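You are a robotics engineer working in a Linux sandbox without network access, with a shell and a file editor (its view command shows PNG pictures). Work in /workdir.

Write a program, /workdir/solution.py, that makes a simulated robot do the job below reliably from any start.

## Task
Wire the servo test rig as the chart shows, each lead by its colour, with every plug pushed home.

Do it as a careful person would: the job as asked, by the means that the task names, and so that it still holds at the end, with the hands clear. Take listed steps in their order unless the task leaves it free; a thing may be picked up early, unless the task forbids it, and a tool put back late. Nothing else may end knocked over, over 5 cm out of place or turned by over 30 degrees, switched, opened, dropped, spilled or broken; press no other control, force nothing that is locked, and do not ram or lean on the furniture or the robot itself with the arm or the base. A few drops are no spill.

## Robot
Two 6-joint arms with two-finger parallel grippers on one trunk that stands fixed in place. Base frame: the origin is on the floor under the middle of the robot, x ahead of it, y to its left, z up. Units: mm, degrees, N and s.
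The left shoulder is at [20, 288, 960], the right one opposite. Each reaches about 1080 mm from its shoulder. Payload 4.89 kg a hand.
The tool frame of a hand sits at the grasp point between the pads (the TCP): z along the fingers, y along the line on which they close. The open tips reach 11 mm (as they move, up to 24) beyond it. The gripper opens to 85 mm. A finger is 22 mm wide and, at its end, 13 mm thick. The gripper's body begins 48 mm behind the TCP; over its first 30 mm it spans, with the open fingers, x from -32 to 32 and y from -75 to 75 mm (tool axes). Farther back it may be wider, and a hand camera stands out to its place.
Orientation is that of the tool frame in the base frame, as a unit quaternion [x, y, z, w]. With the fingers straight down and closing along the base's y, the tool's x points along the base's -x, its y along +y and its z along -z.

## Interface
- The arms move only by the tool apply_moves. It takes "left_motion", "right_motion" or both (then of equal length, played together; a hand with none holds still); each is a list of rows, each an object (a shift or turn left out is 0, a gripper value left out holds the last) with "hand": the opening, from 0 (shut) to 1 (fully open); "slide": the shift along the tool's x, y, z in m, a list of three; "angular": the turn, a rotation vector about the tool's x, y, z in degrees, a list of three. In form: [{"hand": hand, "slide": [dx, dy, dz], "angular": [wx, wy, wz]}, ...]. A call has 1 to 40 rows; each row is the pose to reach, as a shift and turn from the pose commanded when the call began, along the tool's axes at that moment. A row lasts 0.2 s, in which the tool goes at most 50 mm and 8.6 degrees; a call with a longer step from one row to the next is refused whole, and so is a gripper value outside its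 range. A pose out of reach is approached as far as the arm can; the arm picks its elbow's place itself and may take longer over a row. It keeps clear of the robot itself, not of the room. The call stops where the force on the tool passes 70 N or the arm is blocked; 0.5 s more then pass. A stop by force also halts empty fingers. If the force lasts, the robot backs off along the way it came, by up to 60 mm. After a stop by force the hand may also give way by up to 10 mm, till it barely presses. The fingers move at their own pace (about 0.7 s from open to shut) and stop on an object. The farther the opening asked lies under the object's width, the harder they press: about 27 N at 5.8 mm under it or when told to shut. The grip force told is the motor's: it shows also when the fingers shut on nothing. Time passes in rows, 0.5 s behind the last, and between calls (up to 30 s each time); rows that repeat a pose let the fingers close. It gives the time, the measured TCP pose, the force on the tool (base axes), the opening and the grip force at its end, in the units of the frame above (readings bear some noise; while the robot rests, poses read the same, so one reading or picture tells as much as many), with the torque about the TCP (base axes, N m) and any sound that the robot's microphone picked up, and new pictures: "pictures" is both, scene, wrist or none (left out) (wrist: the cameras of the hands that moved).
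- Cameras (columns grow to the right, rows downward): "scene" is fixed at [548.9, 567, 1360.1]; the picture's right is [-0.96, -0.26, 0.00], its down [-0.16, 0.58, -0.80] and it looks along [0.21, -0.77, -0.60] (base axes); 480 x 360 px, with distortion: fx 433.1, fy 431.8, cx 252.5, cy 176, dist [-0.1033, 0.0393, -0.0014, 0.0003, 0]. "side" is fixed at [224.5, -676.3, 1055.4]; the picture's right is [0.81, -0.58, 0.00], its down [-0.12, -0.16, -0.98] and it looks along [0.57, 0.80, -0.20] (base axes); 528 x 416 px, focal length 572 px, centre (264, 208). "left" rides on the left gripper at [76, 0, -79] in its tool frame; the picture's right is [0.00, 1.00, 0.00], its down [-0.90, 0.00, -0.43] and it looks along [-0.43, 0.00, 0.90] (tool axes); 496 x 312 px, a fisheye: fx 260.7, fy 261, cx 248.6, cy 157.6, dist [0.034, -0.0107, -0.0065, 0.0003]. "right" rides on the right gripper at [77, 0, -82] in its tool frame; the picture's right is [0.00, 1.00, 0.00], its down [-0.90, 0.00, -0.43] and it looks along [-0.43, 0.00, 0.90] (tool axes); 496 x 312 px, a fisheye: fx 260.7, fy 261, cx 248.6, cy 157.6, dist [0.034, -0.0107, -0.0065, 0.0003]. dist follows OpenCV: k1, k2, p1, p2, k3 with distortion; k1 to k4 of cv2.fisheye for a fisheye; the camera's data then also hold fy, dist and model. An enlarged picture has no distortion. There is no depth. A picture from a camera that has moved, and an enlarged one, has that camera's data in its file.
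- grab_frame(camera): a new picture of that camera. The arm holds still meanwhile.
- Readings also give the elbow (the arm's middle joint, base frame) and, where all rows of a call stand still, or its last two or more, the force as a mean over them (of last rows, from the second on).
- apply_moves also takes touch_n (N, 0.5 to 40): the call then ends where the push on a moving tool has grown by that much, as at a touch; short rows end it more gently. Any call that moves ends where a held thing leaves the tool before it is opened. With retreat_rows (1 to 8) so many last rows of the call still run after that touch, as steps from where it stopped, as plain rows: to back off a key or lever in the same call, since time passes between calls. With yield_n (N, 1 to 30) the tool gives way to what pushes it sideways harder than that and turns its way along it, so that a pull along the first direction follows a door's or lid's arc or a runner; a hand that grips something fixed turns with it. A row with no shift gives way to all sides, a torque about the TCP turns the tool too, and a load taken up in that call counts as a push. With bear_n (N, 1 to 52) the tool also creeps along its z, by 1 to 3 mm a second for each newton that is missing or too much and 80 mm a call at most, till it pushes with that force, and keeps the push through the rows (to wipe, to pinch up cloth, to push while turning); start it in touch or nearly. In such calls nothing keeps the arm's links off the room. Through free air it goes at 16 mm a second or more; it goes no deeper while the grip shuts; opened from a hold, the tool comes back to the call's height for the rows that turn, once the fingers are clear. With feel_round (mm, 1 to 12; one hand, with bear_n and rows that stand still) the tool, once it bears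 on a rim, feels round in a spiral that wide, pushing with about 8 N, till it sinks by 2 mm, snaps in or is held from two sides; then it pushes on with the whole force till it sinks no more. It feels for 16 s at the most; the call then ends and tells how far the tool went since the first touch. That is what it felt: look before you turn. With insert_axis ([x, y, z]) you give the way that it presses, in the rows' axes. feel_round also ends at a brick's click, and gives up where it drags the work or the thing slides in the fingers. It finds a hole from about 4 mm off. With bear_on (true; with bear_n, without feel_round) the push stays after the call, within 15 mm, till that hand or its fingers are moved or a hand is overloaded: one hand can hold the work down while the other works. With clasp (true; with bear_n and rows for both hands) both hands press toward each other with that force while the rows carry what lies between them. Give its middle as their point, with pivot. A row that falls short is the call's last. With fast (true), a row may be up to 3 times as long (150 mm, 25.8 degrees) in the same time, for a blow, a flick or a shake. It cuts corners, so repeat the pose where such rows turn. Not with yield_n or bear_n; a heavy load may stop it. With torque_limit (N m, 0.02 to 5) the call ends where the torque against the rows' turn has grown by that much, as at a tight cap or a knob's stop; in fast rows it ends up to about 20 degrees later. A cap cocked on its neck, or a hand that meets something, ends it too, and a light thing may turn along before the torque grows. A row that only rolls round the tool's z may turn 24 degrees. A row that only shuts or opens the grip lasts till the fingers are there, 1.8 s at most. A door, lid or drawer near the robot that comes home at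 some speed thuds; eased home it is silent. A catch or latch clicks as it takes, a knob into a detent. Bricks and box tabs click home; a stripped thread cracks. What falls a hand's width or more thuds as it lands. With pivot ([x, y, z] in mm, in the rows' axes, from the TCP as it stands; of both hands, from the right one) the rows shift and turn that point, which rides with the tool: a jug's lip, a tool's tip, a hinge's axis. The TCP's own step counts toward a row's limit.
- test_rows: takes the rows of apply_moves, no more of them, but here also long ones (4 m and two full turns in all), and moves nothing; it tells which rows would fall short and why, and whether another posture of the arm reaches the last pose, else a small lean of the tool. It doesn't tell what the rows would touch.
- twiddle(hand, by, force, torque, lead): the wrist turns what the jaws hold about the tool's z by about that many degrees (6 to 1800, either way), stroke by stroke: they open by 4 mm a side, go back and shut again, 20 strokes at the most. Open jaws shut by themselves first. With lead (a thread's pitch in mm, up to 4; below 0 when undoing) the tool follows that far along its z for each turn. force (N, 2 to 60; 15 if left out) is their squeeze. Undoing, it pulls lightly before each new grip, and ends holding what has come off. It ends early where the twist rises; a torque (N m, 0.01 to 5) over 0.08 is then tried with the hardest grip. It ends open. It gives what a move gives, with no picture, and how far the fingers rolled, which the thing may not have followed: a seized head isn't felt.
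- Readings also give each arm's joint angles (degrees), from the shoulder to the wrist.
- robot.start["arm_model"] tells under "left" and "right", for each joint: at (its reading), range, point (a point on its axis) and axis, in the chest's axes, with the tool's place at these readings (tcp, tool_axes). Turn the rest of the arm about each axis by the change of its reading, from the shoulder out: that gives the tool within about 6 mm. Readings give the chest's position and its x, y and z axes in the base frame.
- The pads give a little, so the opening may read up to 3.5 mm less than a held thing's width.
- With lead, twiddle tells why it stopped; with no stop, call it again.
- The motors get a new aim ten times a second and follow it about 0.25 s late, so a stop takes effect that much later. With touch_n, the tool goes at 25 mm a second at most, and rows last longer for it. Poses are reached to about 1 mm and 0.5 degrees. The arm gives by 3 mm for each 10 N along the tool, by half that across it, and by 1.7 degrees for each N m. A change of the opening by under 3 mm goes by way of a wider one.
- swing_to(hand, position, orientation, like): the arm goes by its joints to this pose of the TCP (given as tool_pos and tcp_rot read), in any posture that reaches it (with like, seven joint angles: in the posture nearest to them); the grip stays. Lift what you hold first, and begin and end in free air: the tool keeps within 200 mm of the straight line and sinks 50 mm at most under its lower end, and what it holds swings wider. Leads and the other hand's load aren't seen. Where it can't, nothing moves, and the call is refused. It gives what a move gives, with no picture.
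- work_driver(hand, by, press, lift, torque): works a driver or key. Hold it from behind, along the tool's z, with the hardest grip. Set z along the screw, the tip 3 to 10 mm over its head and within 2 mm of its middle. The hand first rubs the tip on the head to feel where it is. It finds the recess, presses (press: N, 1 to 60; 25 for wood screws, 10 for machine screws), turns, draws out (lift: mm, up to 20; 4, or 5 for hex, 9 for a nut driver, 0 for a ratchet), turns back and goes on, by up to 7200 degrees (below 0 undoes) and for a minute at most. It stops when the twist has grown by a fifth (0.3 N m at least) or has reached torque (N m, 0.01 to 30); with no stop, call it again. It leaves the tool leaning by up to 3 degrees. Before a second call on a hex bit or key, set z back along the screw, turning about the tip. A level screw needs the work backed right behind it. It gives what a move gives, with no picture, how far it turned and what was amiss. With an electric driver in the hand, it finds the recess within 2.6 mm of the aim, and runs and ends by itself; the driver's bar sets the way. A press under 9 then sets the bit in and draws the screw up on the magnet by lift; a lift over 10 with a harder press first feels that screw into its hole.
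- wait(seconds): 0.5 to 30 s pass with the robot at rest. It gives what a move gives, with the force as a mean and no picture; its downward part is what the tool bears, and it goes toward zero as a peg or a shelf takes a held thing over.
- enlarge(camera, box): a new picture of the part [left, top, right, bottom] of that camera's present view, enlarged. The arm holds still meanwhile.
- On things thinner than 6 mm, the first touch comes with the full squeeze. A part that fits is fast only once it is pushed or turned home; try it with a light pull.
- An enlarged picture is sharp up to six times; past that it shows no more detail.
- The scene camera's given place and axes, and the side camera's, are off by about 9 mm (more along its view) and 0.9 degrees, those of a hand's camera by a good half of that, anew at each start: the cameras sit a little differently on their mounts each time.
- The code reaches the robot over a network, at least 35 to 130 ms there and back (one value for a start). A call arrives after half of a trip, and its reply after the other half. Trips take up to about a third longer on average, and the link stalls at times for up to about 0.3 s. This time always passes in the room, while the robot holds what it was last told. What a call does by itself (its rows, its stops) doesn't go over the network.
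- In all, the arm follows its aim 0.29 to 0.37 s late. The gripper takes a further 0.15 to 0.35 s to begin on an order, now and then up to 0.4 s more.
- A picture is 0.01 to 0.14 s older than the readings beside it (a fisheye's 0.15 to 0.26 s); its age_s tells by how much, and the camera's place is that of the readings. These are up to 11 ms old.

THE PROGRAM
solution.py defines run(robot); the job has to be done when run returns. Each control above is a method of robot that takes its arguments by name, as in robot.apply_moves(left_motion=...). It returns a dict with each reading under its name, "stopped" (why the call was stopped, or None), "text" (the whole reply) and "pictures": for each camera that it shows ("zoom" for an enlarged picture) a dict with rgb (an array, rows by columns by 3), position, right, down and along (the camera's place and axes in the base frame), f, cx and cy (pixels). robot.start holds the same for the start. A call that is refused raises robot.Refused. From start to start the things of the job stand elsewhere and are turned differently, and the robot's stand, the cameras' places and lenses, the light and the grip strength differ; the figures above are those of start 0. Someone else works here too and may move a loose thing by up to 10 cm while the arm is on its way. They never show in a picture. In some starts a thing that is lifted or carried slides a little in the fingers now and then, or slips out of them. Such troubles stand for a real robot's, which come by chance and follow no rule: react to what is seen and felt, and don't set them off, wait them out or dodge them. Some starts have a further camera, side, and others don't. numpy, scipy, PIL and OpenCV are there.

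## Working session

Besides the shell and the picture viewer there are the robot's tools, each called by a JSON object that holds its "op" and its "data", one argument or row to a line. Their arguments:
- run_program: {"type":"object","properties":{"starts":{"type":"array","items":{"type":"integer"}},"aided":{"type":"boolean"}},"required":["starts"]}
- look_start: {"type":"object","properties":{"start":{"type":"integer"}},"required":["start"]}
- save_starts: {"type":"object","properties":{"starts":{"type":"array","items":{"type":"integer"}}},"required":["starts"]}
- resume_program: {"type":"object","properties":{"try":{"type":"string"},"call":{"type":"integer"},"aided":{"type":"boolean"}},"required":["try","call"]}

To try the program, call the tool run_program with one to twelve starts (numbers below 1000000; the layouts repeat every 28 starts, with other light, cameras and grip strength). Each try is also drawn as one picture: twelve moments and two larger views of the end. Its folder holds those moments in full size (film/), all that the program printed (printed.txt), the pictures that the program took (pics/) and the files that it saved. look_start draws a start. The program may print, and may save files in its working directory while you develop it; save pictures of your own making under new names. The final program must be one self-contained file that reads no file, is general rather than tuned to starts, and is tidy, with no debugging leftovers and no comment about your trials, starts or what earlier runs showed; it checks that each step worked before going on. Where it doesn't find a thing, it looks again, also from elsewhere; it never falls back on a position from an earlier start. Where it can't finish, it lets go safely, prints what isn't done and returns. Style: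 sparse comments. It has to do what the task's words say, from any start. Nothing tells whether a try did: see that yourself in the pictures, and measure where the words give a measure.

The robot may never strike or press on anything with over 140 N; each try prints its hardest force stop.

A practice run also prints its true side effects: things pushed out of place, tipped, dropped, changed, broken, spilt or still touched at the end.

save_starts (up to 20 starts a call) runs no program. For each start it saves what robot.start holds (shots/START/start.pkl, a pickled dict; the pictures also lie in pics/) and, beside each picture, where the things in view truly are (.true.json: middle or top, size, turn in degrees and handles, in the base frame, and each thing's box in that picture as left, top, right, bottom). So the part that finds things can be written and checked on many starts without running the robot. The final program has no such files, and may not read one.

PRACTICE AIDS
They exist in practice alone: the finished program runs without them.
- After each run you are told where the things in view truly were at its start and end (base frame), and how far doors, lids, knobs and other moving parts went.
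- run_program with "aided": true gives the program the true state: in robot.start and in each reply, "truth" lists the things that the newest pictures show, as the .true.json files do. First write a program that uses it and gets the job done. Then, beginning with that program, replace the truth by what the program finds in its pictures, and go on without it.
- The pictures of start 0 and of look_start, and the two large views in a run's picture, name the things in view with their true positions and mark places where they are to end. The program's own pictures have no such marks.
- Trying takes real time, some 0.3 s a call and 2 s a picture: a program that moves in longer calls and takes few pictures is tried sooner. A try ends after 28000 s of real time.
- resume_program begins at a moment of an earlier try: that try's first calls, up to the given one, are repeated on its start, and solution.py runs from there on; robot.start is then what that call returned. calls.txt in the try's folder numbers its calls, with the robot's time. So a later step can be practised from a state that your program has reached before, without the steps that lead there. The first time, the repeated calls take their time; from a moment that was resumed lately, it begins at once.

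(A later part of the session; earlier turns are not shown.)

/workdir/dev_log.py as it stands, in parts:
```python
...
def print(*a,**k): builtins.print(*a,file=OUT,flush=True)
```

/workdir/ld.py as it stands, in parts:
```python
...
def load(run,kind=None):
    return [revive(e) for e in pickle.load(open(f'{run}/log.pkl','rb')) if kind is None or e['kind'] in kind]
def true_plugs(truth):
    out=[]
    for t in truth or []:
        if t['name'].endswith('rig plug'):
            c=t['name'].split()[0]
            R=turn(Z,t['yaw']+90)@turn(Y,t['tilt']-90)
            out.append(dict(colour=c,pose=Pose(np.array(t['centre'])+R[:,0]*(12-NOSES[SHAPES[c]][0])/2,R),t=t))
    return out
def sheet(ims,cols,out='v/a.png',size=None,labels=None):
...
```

```bash
cd /workdir && cat src/20_rig.py && cat dev_log.py && cat t2.py && cat ld.py
```

```text
# ---------------------------------------------------------------- the rig

def hub_pixel(view):
    """Middle of the largest teal patch."""
    hsv = cv2.cvtColor(cv2.GaussianBlur(view.rgb, (0, 0), 1), cv2.COLOR_RGB2HSV)
    mask = cv2.inRange(hsv, (78, 90, 35), (99, 255, 255))
    mask = cv2.morphologyEx(mask, cv2.MORPH_CLOSE, np.ones((5, 5), np.uint8))
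    count, _, stats, middles = cv2.connectedComponentsWithStats(mask)
    big = [i for i in range(1, count) if stats[i, cv2.CC_STAT_AREA] > 500]
    if not big:
        return None
    largest = max(stats[i, cv2.CC_STAT_AREA] for i in big)
    # The chart shows a teal hub too, but higher up, which is lower in the picture.
    return min((middles[i] for i in big if stats[i, cv2.CC_STAT_AREA] > 0.4 * largest),
               key=lambda middle: middle[1])


def nearest_point(rays):
    across = [np.eye(3) - np.outer(d, d) for _, d in rays]
    return np.linalg.solve(sum(across), sum(a @ p for a, (p, _) in zip(across, rays)))


def socket_match(image, index, per_mm):
    _, _, shape, face = SOCKETS[index]
    w, h = HOLES[shape]
    x, y, _ = np.moveaxis(grid(np.zeros(3), X, Y, w / 2 + 2.5, h / 2 + 2.5, per_mm), -1, 0)
    edge = np.hypot(x, y) - w / 2 if shape == "round" else np.maximum(abs(x) - w / 2, abs(y) - h / 2)
    template = np.clip(edge * per_mm + 0.5, 0, 1) - (1 - face) * np.clip((edge - 0.8) * per_mm + 0.5, 0, 1)
    template = cv2.GaussianBlur(template.astype(np.float32), (0, 0), 1.2)
    grey = image[..., 0] if 2 <= index <= 5 else image.mean(axis=2)
    top, left = template.shape[0] // 2, template.shape[1] // 2
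    score = cv2.matchTemplate(np.ascontiguousarray(grey) + 1, template, cv2.TM_CCOEFF_NORMED)
    return np.pad(np.nan_to_num(score), ((top, top), (left, left)))


def peak(score):
    """Highest value of a map and its place, to a part of a pixel."""
    v, u = np.unravel_index(np.argmax(score[1:-1, 1:-1]), np.subtract(score.shape, 2))
    patch = score[v:v + 3, u:u + 3]
    fine = [np.clip((a - c) / (2 * (a + c - 2 * b) - 1e-9), -1, 1) for a, b, c in (patch[1], patch[:, 1])]
    return patch[1, 1], np.array([u + 1, v + 1]) + fine


class Rig:
    """The rig's frame: origin amid the hub's sockets, x into the faces, y to the left."""

    def __init__(self, pose):
        self.pose = pose
        self.sightings = []

    @property
    def bench(self):
        return self.pose.p[2] - SOCKET_HEIGHT

    def socket(self, index):
        return Pose(self.pose([0, SOCKETS[index][1], 0]), self.pose.R)

    def row_shift(self, view, reach):
        """The shift that best lays the row of sockets on the picture."""
        per_mm, best = 3, (-1, np.zeros(3))
        ahead, left, _ = self.pose.R.T
        shown = [i for i in range(len(SOCKETS)) if view.inside(view.project(self.socket(i).p), -60)]
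        sight = unit(np.mean([self.socket(i).p for i in shown or [3]], axis=0) - view.pose.p)
        for depth in np.arange(-reach, reach + 1, 6):
            total = 0
            for i in shown:
                points = grid(self.socket(i).p + depth * sight, -left, -Z, reach + 12, reach + 10, per_mm)
                score = socket_match(view.sample(points), i, per_mm)
                total = total + np.maximum(cv2.dilate(score, np.ones((3, 3))), 0) ** 3
            if shown and total.max() > best[0]:
                v, u = np.unravel_index(np.argmax(total), total.shape)
                best = total.max(), points[v, u] - self.socket(shown[-1]).p
        return best[1]

    def sight(self, hand, view, reach):
        """Notes where the picture shows sockets; returns how many it shows."""
        shift, per_mm, found = self.row_shift(view, reach), 8, []
        for i in range(len(SOCKETS)):
            points = grid(self.socket(i).p + shift, -self.pose.R[:, 1], -Z, 12, 10, per_mm)
            if not view.inside(view.project(points[20:-20, 20:-20]), 1).all():
                continue
            score, (u, v) = peak(socket_match(view.sample(points), i, per_mm))
            if score > 0.65:
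                place = points[0, 0] - (u * self.pose.R[:, 1] + v * Z) / per_mm
                found.append((hand, view.picture, i, view.project(place)))
        if len(found) >= 2:
            self.sightings += found
        return len(found)

    def adjust(self, hands):
        """Fits the rig's pose and the cameras' mounts to all sightings; returns the misfits."""
        stated = [camera_pose(picture) for _, picture, _, _ in self.sightings]

        def unpack(x):
            return Pose(x[:3], turn(Z, x[3])), dict(zip(hands, x[4:].reshape(-1, 6)))

        def misfit(x):
            pose, errors = unpack(x)
            pixels = [(View(picture, camera.nudged(errors[hand])).project(pose([0, SOCKETS[i][1], 0])) - uv)
                      * 1000 / picture["f"]
                      for (hand, picture, i, uv), camera in zip(self.sightings, stated)]
            mounts = x[4:] / np.tile([5, 5, 10, 0.5, 0.5, 0.5], len(hands))
            return np.concatenate([np.ravel(pixels), mounts, [x[3] / 5]])

        start = np.concatenate([self.pose.p, [self.pose.yaw], *[hand.mount_error for hand in hands]])
        fit = least_squares(misfit, start, loss="soft_l1", f_scale=1.5)
        self.pose, errors = unpack(fit.x)
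        for hand in hands:
            hand.mount_error = errors[hand]
        return np.linalg.norm(fit.fun[:2 * len(stated)].reshape(-1, 2), axis=1)


def find_rig(hands):
    for ahead, aside, lean in ((640, 170, 15), (560, 280, 25), (600, 120, 0)):
        rays = []
        for hand in hands:
            hand.go(Pose([ahead, aside * hand.sign, 1040], stance(0, lean)), opening=FULL_OPENING, rest=1)
        for hand in hands:
            view = hand.snapshot()
            pixel = hub_pixel(view)
            if pixel is not None:
                rays.append((view.pose.p, view.ray(pixel)))
        if len(rays) == 2:
            hub = nearest_point(rays)
            if all(np.linalg.norm(np.cross(hub - p, d)) < 20 for p, d in rays):
                return Rig(Pose(hub - (25, 0, 12), np.eye(3)))
    raise Trouble("the rig was not found")


def calibrate(rig, hand, hands):
    """Looks at the sockets from many sides, which places both the rig and the camera."""
    middle = 60 if hand.side == "left" else -110
    looks = [(-middle / 2, 290, 0, 25, 0), (0, 220, -30, 30, 0), (70, 220, 30, 15, 0), (60, 215, 0, 48, 0),
             (0, 215, 0, 28, 22), (50, 215, 0, 28, -22), (0, 175, 0, 25, 0)]
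    good = 0
    for aside, distance, yaw, lean, roll in looks:
        target = rig.pose([0, middle + (aside if not good else aside * hand.sign), 0])
        pose = hand.aimed(target, distance, stance(rig.pose.yaw + yaw * hand.sign, lean, roll * hand.sign))
        hand.go(pose.shifted(Z * max(0, rig.bench + 95 - pose.p[2])), opening=FULL_OPENING, rest=2)
        view = hand.look([target + side * 0.36 * distance * rig.pose.R[:, 1] for side in (-1, 1)], 15)
        if rig.sight(hand, view, 12 if good else 42) >= 2:
            good += 1
            misfits = rig.adjust(hands)
    if good < 4 or np.median(misfits) > 3:
        raise Trouble(f"the {hand.side} camera could not place the sockets")


# ---- dev harness
import pickle, time, traceback
np.set_printoptions(precision=1, suppress=True, linewidth=200)
LOG=[]
class Spy:
    def __init__(s,r): s.r=r; s.start=r.start; s.Refused=r.Refused; s.truth=r.start.get('truth'); s.n=0; s.t=0
    def __getattr__(s,k):
        f=getattr(s.r,k)
        def g(**kw):
            o=f(**kw); s.n+=1; s.t=o.get('time',s.t)
            if o.get('pictures'): s.truth=o.get('truth')
            h=[l for l in o['text'].split('\n') if l.startswith('heard')]
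            if h: print('   [%d]'%s.n,h)
            return o
        return g
def plain(v):
    if isinstance(v,View): return dict(T='View',picture=v.picture,pose=plain(v.pose))
    if isinstance(v,Pose): return dict(T='Pose',p=v.p,R=v.R)
    if isinstance(v,(list,tuple)): return [plain(a) for a in v]
    if isinstance(v,dict): return {k:plain(a) for k,a in v.items()}
    return v
def note(kind,**kw): LOG.append(plain(dict(kw,kind=kind)))
def dump(): pickle.dump(LOG,open('log.pkl','wb'))

import builtins,sys
OUT=open('out.txt','w')
def print(*a,**k): builtins.print(*a,file=OUT,flush=True)
WIRING={'white':(0,2),'red':(1,3),'yellow':(5,6),'blue':(7,8)}
def true_plugs(robot):
    out=[]
    for t in robot.truth or []:
        if t['name'].endswith('rig plug'):
            c=t['name'].split()[0]
            R=turn(Z,t['yaw']+90)
            out.append(dict(colour=c,pose=Pose(np.array(t['centre'])+R[:,0]*(12-NOSES[SHAPES[c]][0])/2,R),t=t))
    return out
def grip(clear=1.5):
    R=stance()
    tip=np.array([-3.5,0,-6+clear+11*np.sin(np.radians(LEAN))])
    return Pose(tip-FINGER_REACH*R[:,2],R)
def show(tag,h): print('   %s [%d t=%.0f]'%(tag,h.robot.n,h.robot.t),h.pose.p,'F',h.force,'w',h.width)
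def survey(robot,rig,h):
    y=rig.pose.p[1]+(120 if h.side=='left' else -130)
    h.go(h.pose.shifted(Z*max(0,880-h.pose.p[2])),Pose([rig.pose.p[0]-150,y,rig.bench+215],stance(0,0)),opening=85,rest=2)
    pts=[[x,y+d,rig.bench] for x in (rig.pose.p[0]-250,rig.pose.p[0]) for d in (-185,185)]
    v=h.look(pts); note('survey',view=v,truth=robot.truth,tool=h.pose,rig=rig.pose,side=h.side)
    return true_plugs(robot)
def plug_in(robot,rig,h,c,P,k):
    G=grip(); g=P@G
    for up,side in ((100,0),(65,0)):
        h.go(g.shifted(Z*up),opening=30,rest=2)
        v=h.look(P.p,38); note('hover',view=v,truth=robot.truth,tool=h.pose,rig=rig.pose,colour=c,guess=P,width=h.width)
        P=min((q['pose'] for q in true_plugs(robot) if q['colour']==c),key=lambda q:np.linalg.norm(q.p-P.p)); g=P@G
    h.go(g.shifted(Z*16));h.settle(g.shifted(Z*16))
    r=h.move(g,step=4,touch_n=6); show('down '+str(r['stopped'])[:20],h)
    h.move(opening=0,rest=2); show('shut',h)
    if not 14<h.width<17.5:
        print('   BAD GRIP');h.move(opening=30,rest=2);h.go(h.pose.shifted(Z*60));return
    held=h.pose.inverse()@P; held.p[1]=0; held=Pose(held.p,G.inverse().R)
    S=rig.socket(k); nose=NOSES[SHAPES[c]][0]
    def at(gap,up=0): return S@Pose([-11-gap,0,up],np.eye(3))@held.inverse()
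    h.go(h.pose.shifted(Z*42),at(nose+20,18),at(nose+14),step=20,rest=2); show('front',h)
    v=h.look((h.pose@held).p,24); note('held',view=v,truth=robot.truth,tool=h.pose,rig=rig.pose,colour=c,held=held,mount=h.mount,socket=k,width=h.width)
    tp=min((q for q in true_plugs(robot) if q['colour']==c),key=lambda q:np.linalg.norm(q['pose'].p-(h.pose@held).p))
    print('   in hand error',tp['pose'].p-(h.pose@held).p,tp['t']['yaw'],tp['t']['tilt'])
    held=Pose(h.pose.inverse()(tp['pose'].p)*[1,0,1],held.R) if np.linalg.norm(tp['pose'].p-(h.pose@held).p)>1.5 else held
    if np.linalg.norm(held.p)>40: print('LOST');h.move(opening=30,rest=2);return
    h.go(at(nose+3));h.settle(at(nose+3),0.4)
    r=h.move(at(-3.5),step=1.5,touch_n=22,rest=1); gap=-(S.inverse()@h.pose@held).p[0]-11
    show('push gap %.1f '%gap+str(r['stopped'])[:20],h)
    if gap>1.5:
        h.go(at(nose+2))
        r=h.move(bear_n=20,feel_round=4,insert_axis=list(h.pose.R.T@S.R[:,0]),rest=2);gap=-(S.inverse()@h.pose@held).p[0]-11
        show('feel gap %.1f '%gap+str(r['stopped']),h);print([l for l in r['text'].split('\n') if not l.startswith(('left','right','chest','time'))])
    h.move(opening=25,rest=2); show('open',h)
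    h.move(h.pose.shifted(Z*65-X*5),step=15,rest=2)
    v=h.look(S.p,35); note('seated',view=v,truth=robot.truth,tool=h.pose,rig=rig.pose,colour=c,socket=k,width=h.width)
    print('   ->',[(q['t']['centre'],q['t']['yaw'],q['t']['tilt']) for q in true_plugs(robot) if q['colour']==c])
def run(robot):
    robot=Spy(robot)
    try: job(robot)
    except Exception: traceback.print_exc(file=OUT);OUT.flush();builtins.print('EXC')
    dump()
def job(robot):
    hands=[Hand(robot,'left'),Hand(robot,'right')]
    rig=find_rig(hands); print('coarse',rig.pose.p)
    for h in hands: note('coarse',view=h.snapshot())
    hands[1].park(); calibrate(rig,hands[0],hands)
    h=hands[0]
    h.go(h.pose.shifted(Z*60-X*60),h.aimed(rig.pose([160,0,60]),450,stance(0,35)),rest=2)
    note('chart',view=h.look([rig.pose([180,y,z]) for y in (-230,230) for z in (0,220)]),rig=rig.pose)
    hands[0].park(); calibrate(rig,hands[1],hands)
    m=rig.adjust(hands)
    print('RIG',rig.pose.p,round(rig.pose.yaw,2),hands[0].mount_error,hands[1].mount_error,'misfit',np.median(m).round(2),m.max().round(1),len(m))
    for h,cols in ((hands[1],('yellow','blue')),(hands[0],('white','red'))):
        todo=[(c,k) for c in cols for k in WIRING[c]]
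        while todo:
            pl=[q for q in survey(robot,rig,h) if q['pose'].p[2]<765]
            opts=[]
            for c in cols:
                ks=[k for cc,k in todo if cc==c]; ps=sorted((q['pose'] for q in pl if q['colour']==c),key=lambda p:-p.p[1])
                opts+=[(p.p[0],c,p,k) for p,k in zip(ps,ks)]
            if not opts: print('none left',todo);break
            _,c,P,k=max(opts,key=lambda o:o[0])
            print(c,P.p,round(P.yaw),'->',SOCKETS[k][0])
            todo.remove((c,k))
            if abs(P.yaw)>100: print('   SKIP yaw');continue
            plug_in(robot,rig,h,c,P,k)
        survey(robot,rig,h)
        h.park()
import pickle,glob,numpy as np,cv2
exec(''.join(open(f).read() for f in sorted(glob.glob('/workdir/src/*.py'))))
np.set_printoptions(precision=1, suppress=True, linewidth=200)
def revive(v):
        if v.get('T')=='View': return View(v['picture'],revive(v['pose']))
        if v.get('T')=='Pose': return Pose(v['p'],v['R'])
        return {k:revive(a) for k,a in v.items()}
    if isinstance(v,list): return [revive(a) for a in v]
    return v
def load(run,kind=None):
    return [revive(e) for e in pickle.load(open(f'{run}/log.pkl','rb')) if kind is None or e['kind'] in kind]
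def true_plugs(truth):
    out=[]
    for t in truth or []:
        if t['name'].endswith('rig plug'):
            c=t['name'].split()[0]
            R=turn(Z,t['yaw']+90)@turn(Y,t['tilt']-90)
            out.append(dict(colour=c,pose=Pose(np.array(t['centre'])+R[:,0]*(12-NOSES[SHAPES[c]][0])/2,R),t=t))
    return out
def sheet(ims,cols,out='v/a.png',size=None,labels=None):
    T=[]
    for i,im in enumerate(ims):
        im=np.clip(im,0,255).astype(np.uint8)
        if im.ndim==2: im=np.dstack([im]*3)
        if size: im=cv2.resize(im,size if isinstance(size,tuple) else (size,size),interpolation=cv2.INTER_AREA)
        im=np.ascontiguousarray(im[:,:,::-1])
        if labels: cv2.putText(im,str(labels[i]),(3,14),0,0.45,(0,255,255),1)
        T.append(im)
    while len(T)%cols:T.append(T[0]*0)
    cv2.imwrite(out,np.vstack([np.hstack(T[j:j+cols]) for j in range(0,len(T),cols)]))
```

```bash
cd /workdir && nproc && free -g && cat > s1.py <<'E'
from ld import *
ims=[];lab=[]
for r in sorted(glob.glob('runs/009_*'))+['runs/008_start0','runs/008_start15']:
    L=load(r,['survey'])
    if not L: continue
    rt=[e for e in L if e['side']=='right'][0]; lf=[e for e in L if e['side']=='left'][0]
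    for e in (lf,rt): ims.append(e['view'].rgb);lab.append(r[-11:]+e['side']+str(e['view'].rgb.shape))
print(len(ims))
sheet(ims[:12],3,size=(620,420),labels=lab)
E
python3 s1.py
```

```text
2
               total        used        free      shared  buff/cache   available
Mem:               3           0           3           0           0           3
Swap:              0           0           0
18
```

View /workdir/v/a.png

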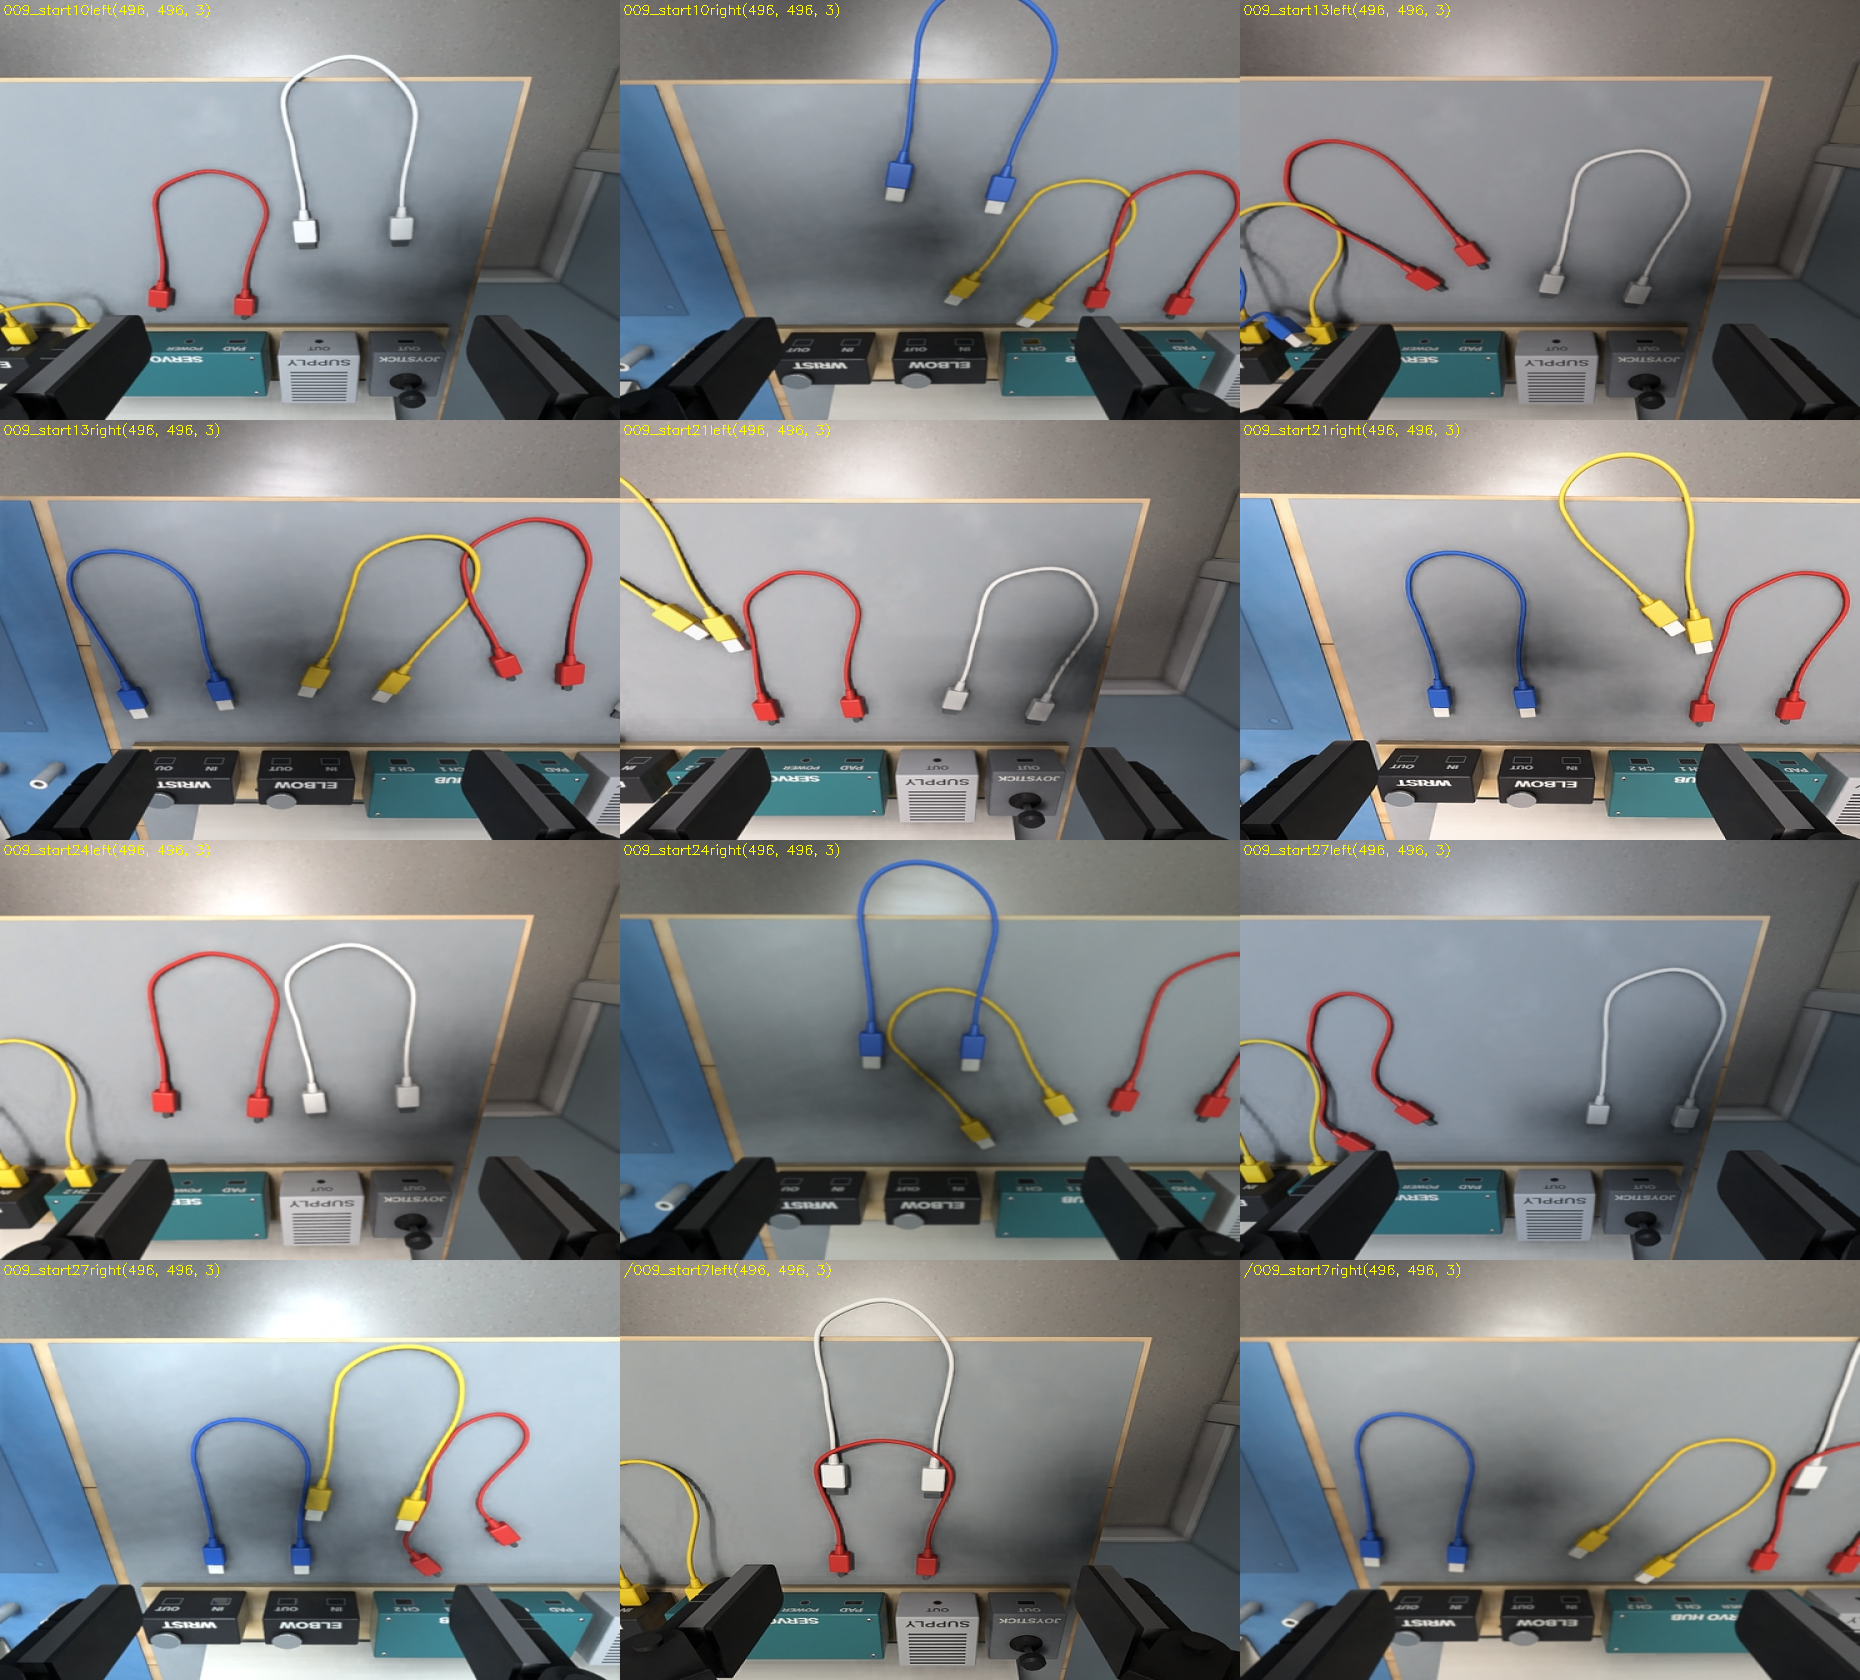

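```bash
cd /workdir && cat > s1.py <<'E'
from ld import *
import sys
ims=[];lab=[]
for r in sorted(glob.glob('runs/009_*')):
    L=load(r,[sys.argv[1]])
    if sys.argv[1]=='hover': L=L[1::2]
    for e in L: ims.append(e['view'].rgb);lab.append(r[-7:]+e['colour'])
print(len(ims))
sheet(ims[:56],8,size=240,labels=lab)
E
python3 s1.py hover; cp v/a.png v/b.png; python3 s1.py held
```

```text
53
50
```

View /workdir/v/b.png

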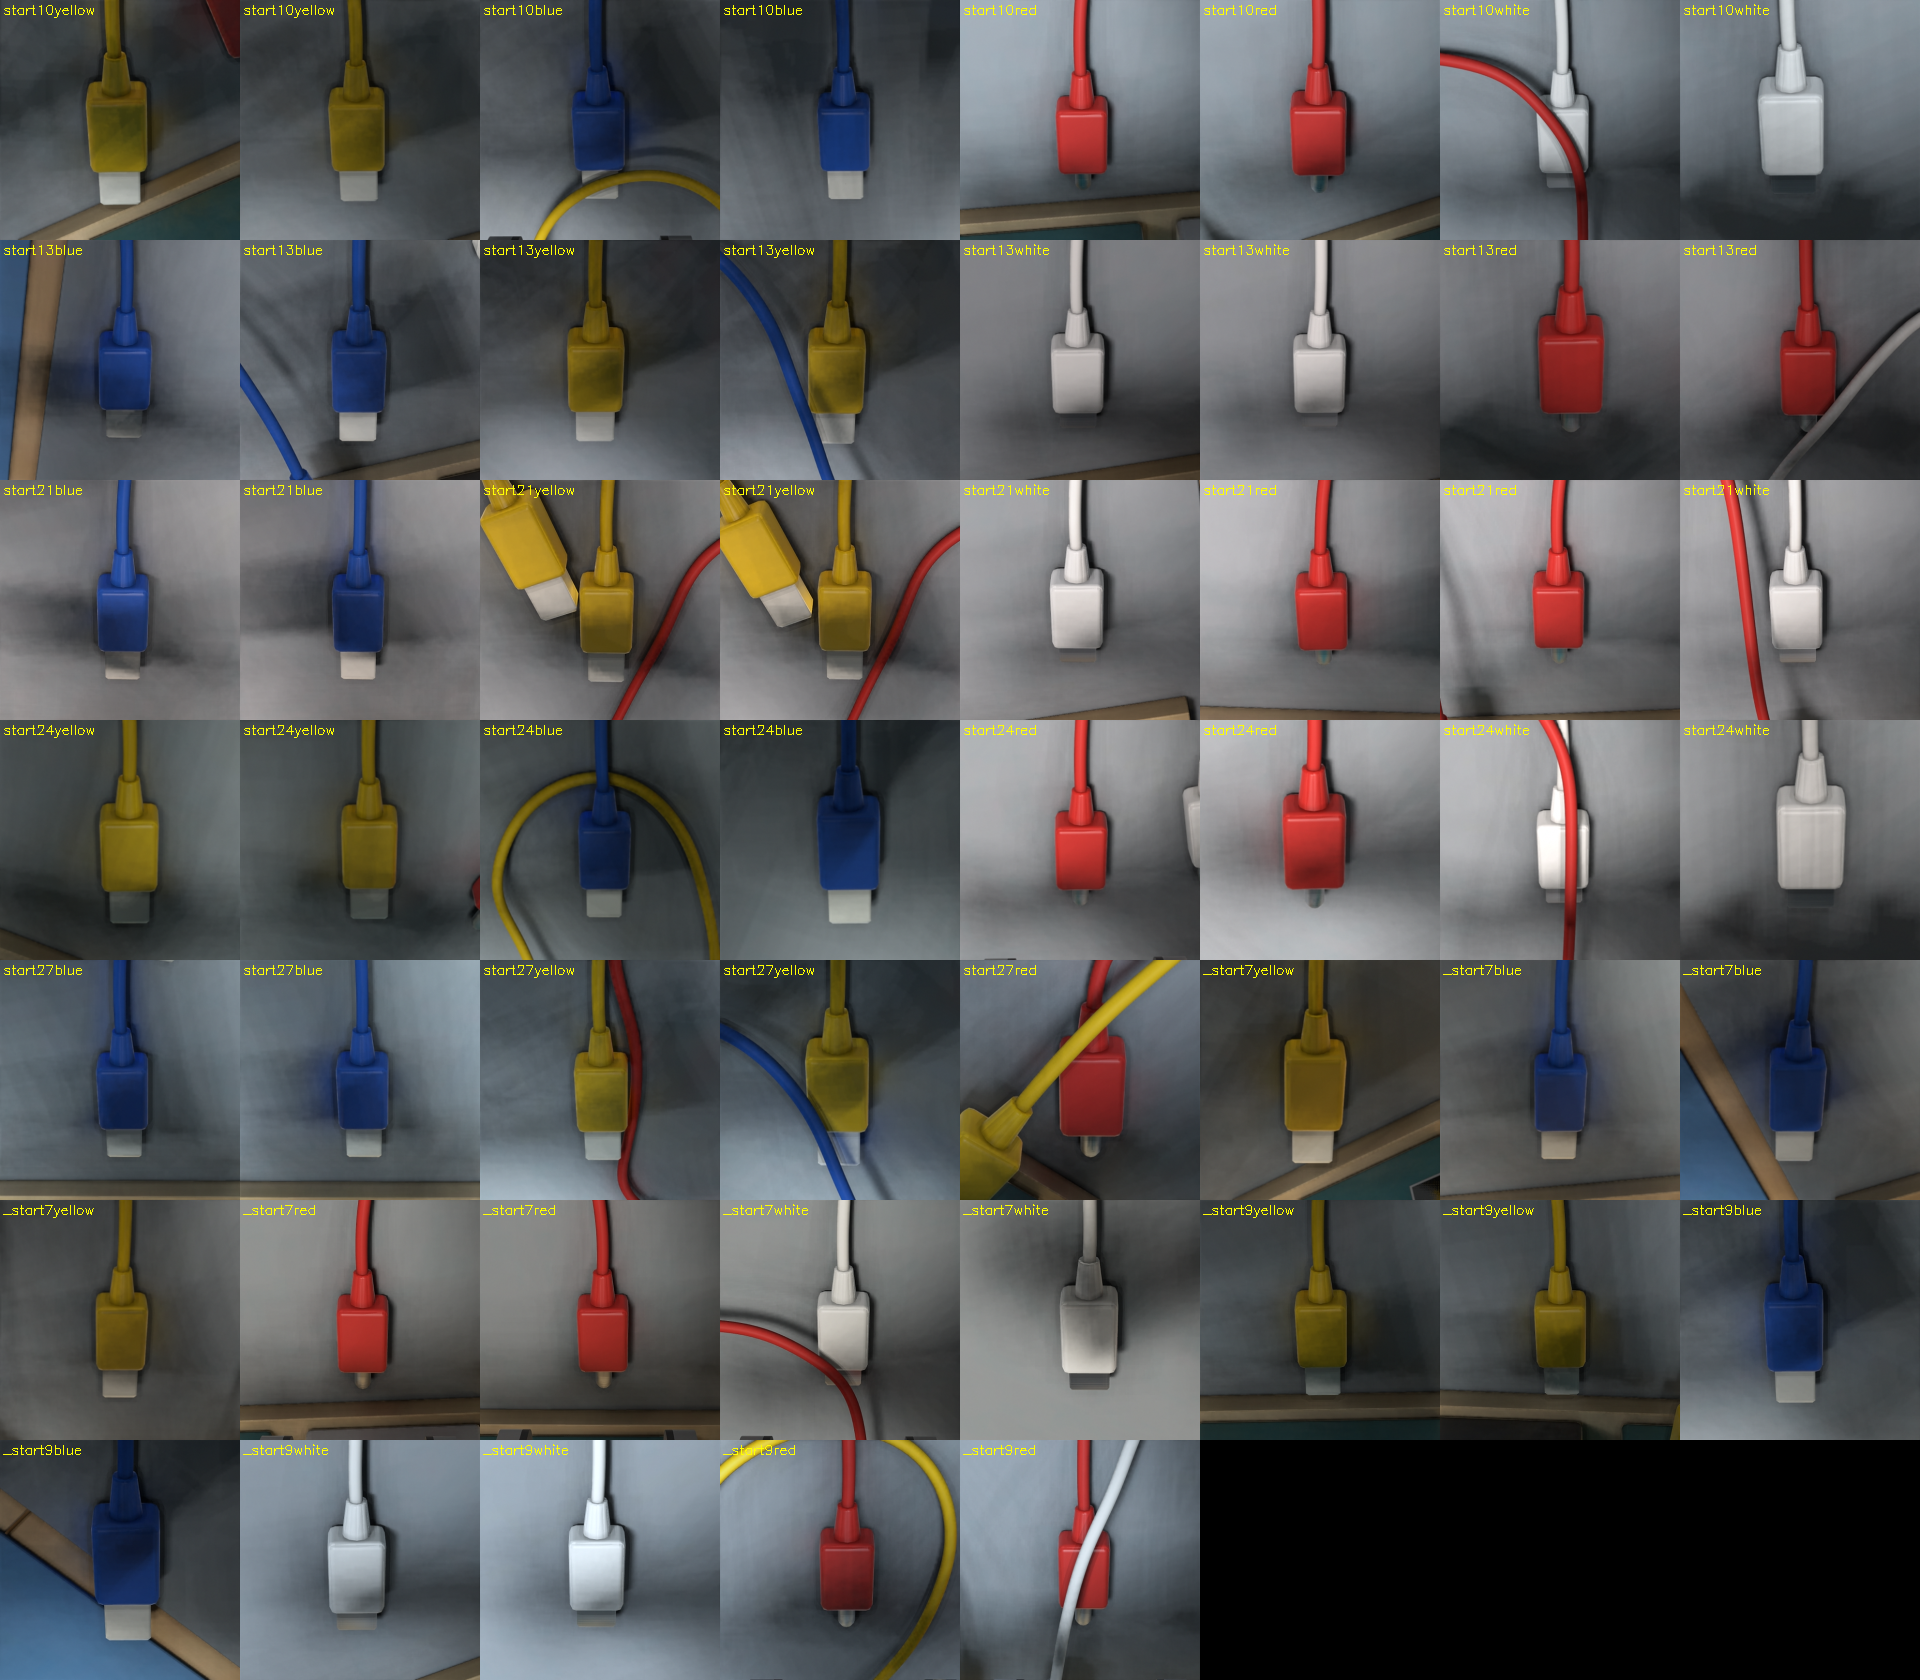

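View /workdir/v/a.png

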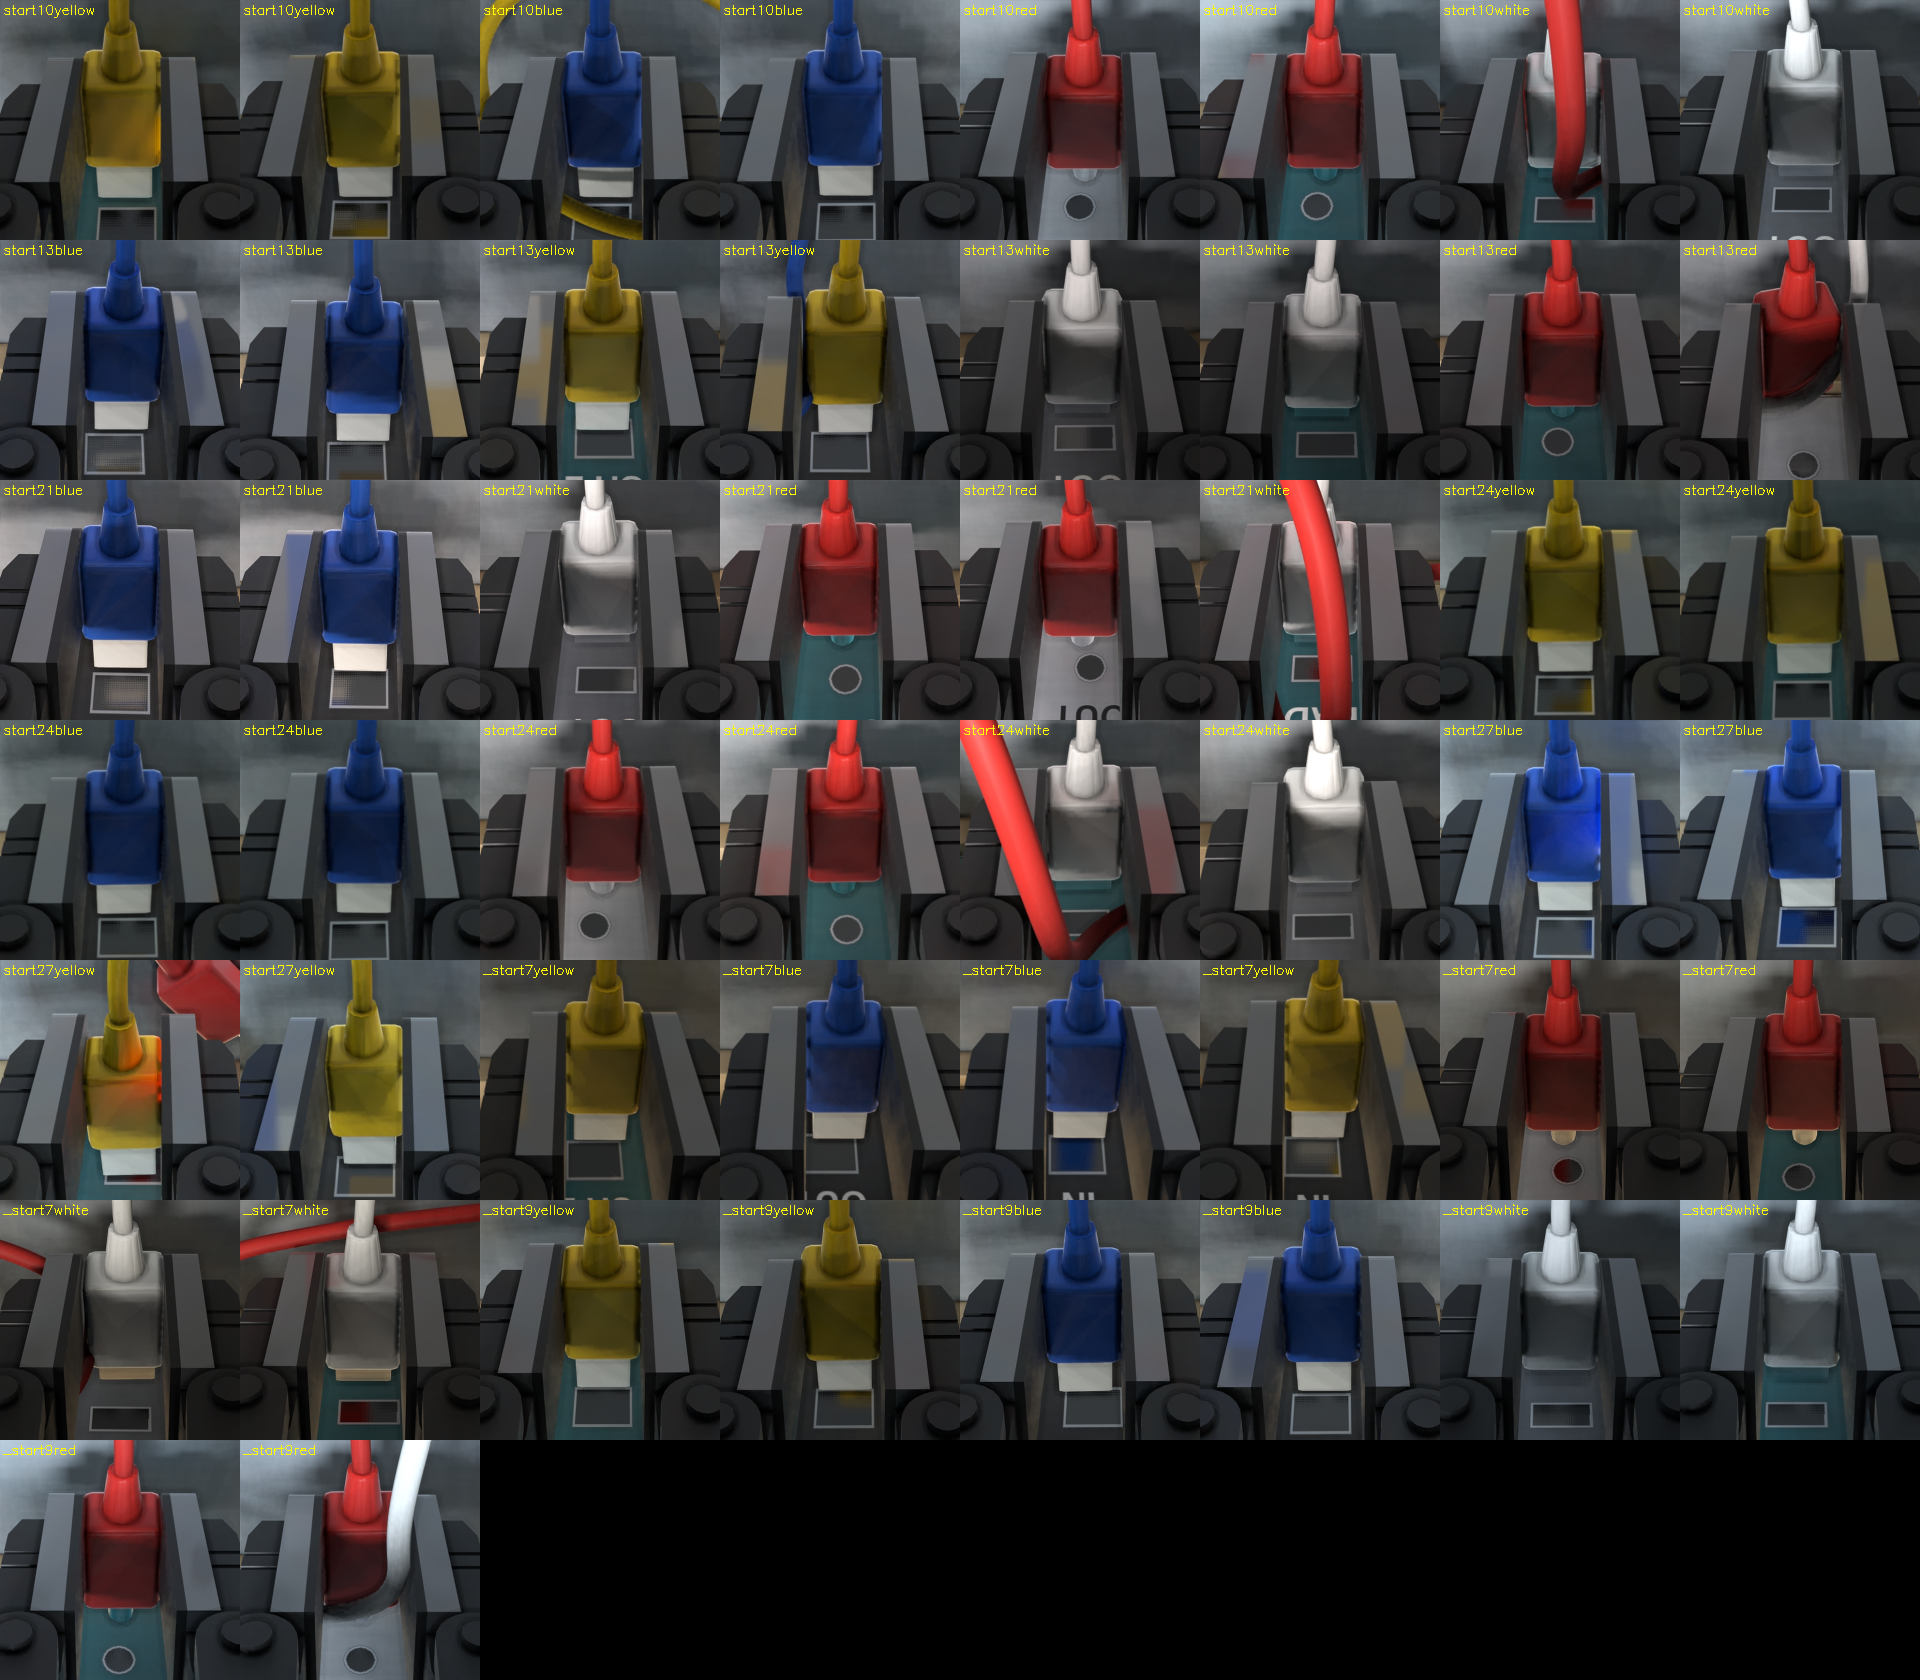

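```bash
cd /workdir && ls shots/0 shots/0/pics && python3 - <<'E'
import json,glob
t=json.load(open(glob.glob('shots/0/pics/*scene.true.json')[0]))
print(type(t)); 
for a in (t if isinstance(t,list) else t['things'] if 'things' in t else t.items()): print(a)
E
```

```text
shots/0:
pics
start.pkl

shots/0/pics:
000_left.json
000_left.png
000_left.true.json
000_right.json
000_right.png
000_right.true.json
000_scene.json
000_scene.png
000_scene.true.json
000_side.json
000_side.png
000_side.true.json
<class 'dict'>
{'name': 'white rig lead', 'centre': [661.0, 132.0, 745.0], 'corners': [[727.0, 87.0, 749.0], [738.0, 155.0, 748.0], [619.0, 161.0, 744.0], [614.0, 108.0, 744.0]], 'top_z': 749.0, 'box': [206, 279, 288, 333]}
{'name': 'white rig plug', 'centre': [757.0, 152.0, 748.0], 'size': [16.0, 12.0, 43.0], 'yaw': -99.0, 'tilt': 90, 'foot_top_z': [742.0, 754.0], 'box': [183, 297, 208, 312]}
{'name': 'white rig plug', 'centre': [746.0, 84.0, 748.0], 'size': [16.0, 12.0, 43.0], 'yaw': -100.0, 'tilt': 89, 'foot_top_z': [742.0, 755.0], 'box': [202, 270, 226, 283]}
{'name': 'red rig lead', 'centre': [742.0, 57.0, 745.0], 'corners': [[801.0, 4.0, 748.0], [819.0, 70.0, 748.0], [705.0, 96.0, 744.0], [696.0, 37.0, 744.0]], 'top_z': 748.0, 'box': [180, 240, 251, 290]}
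{'name': 'red rig plug', 'centre': [838.0, 64.0, 748.0], 'size': [16.0, 12.0, 44.0], 'yaw': -107.0, 'tilt': 90, 'foot_top_z': [742.0, 754.0], 'box': [162, 252, 181, 265]}
{'name': 'red rig plug', 'centre': [820.0, -1.0, 748.0], 'size': [16.0, 12.0, 44.0], 'yaw': -106.0, 'tilt': 90, 'foot_top_z': [742.0, 754.0], 'box': [185, 230, 203, 243]}
{'name': 'yellow rig lead', 'centre': [735.0, -96.0, 745.0], 'corners': [[693.0, -125.0, 744.0], [807.0, -130.0, 748.0], [807.0, -62.0, 748.0], [691.0, -70.0, 744.0]], 'top_z': 748.0, 'box': [211, 198, 275, 231]}
{'name': 'yellow rig plug', 'centre': [828.0, -62.0, 748.0], 'size': [16.0, 12.0, 47.0], 'yaw': -90.0, 'tilt': 90, 'foot_top_z': [742.0, 754.0], 'box': [189, 211, 211, 222]}
{'name': 'yellow rig plug', 'centre': [828.0, -130.0, 748.0], 'size': [16.0, 12.0, 47.0], 'yaw': -90.0, 'tilt': 90, 'foot_top_z': [742.0, 754.0], 'box': [200, 193, 222, 202]}
{'name': 'blue rig lead', 'centre': [685.0, -253.0, 745.0], 'corners': [[753.0, -294.0, 748.0], [760.0, -227.0, 748.0], [645.0, -222.0, 744.0], [635.0, -277.0, 744.0]], 'top_z': 748.0, 'box': [253, 161, 311, 189]}
{'name': 'blue rig plug', 'centre': [782.0, -229.0, 748.0], 'size': [16.0, 12.0, 47.0], 'yaw': -96.0, 'tilt': 90, 'foot_top_z': [742.0, 754.0], 'box': [234, 170, 253, 180]}
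{'name': 'blue rig plug', 'centre': [774.0, -297.0, 748.0], 'size': [16.0, 12.0, 47.0], 'yaw': -96.0, 'tilt': 90, 'foot_top_z': [742.0, 754.0], 'box': [245, 156, 263, 165]}
{'name': 'clear fan cover', 'centre': [743.0, -440.0, 753.0], 'size': [200.0, 140.0, 23.0], 'yaw': 0.0, 'tilt': 0, 'foot_top_z': [742.0, 765.0], 'box': [237, 118, 318, 154]}
```

```bash
cd /workdir && cat > s2.py <<'E'
from ld import *
import json
ims=[];lab=[]
COL={'white':(255,255,255),'red':(255,60,60),'yellow':(255,220,0),'blue':(60,120,255)}
WIRING={'white':(0,2),'red':(1,3),'yellow':(5,6),'blue':(7,8)}
for s in range(28):
    T={}
    for f in glob.glob(f'shots/{s}/pics/*.true.json'):
        j=json.load(open(f))
        for t in j['things']: T[(t['name'],tuple(t['centre']))]=t
    T=list(T.values())
    fan=[t for t in T if 'fan cover' in t['name']][0]['centre']
    y0=fan[1]+409.5
    im=np.full((300,480,3),70,np.uint8)
    def px(p): p=np.asarray(p,float); return np.round(np.stack([240-(p[...,1]-y0+25)*0.85,10+(863-p[...,0])*0.85],-1)).astype(np.int32)
    cv2.line(im,tuple(px([595,y0+260])),tuple(px([595,y0-290])),(150,120,80))
    for c,(a,b) in WIRING.items():
        ya,yb=SOCKETS[a][1]+y0,SOCKETS[b][1]+y0
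        w=(ya-yb)/2; m=(ya+yb)/2
        leg=(270-np.pi*w)/2
        pts=[[863,ya]]+[[829-leg-w*np.sin(t),m+w*np.cos(t)] for t in np.linspace(0,np.pi,12)]+[[863,yb]]
        cv2.polylines(im,[px(pts)],False,tuple(int(0.35*v+45) for v in COL[c]),1)
    for q in true_plugs(T):
        P=q['pose'];n=NOSES[SHAPES[q['colour']]][0]
        cv2.fillPoly(im,[px(P([[-11,-8,0],[11,-8,0],[11,8,0],[-11,8,0]]))],COL[q['colour']])
        cv2.line(im,tuple(px(P.p)),tuple(px(P([11+n,0,0]))),(200,200,200),2)
    for t in T:
        if t['name'].endswith('lead'):
            cv2.polylines(im,[cv2.convexHull(px(np.array(t['corners'])))],True,COL[t['name'].split()[0]],1)
    ims.append(im);lab.append(s)
sheet(ims,4,labels=lab)
E
python3 s2.py
```

```text
Traceback (most recent call last):
  File "/workdir/s2.py", line 12, in <module>
    fan=[t for t in T if 'fan cover' in t['name']][0]['centre']
        ~~~~~~~~~~~~~~~~~~~~~~~~~~~~~~~~~~~~~~~~~~^^^
IndexError: list index out of range
```

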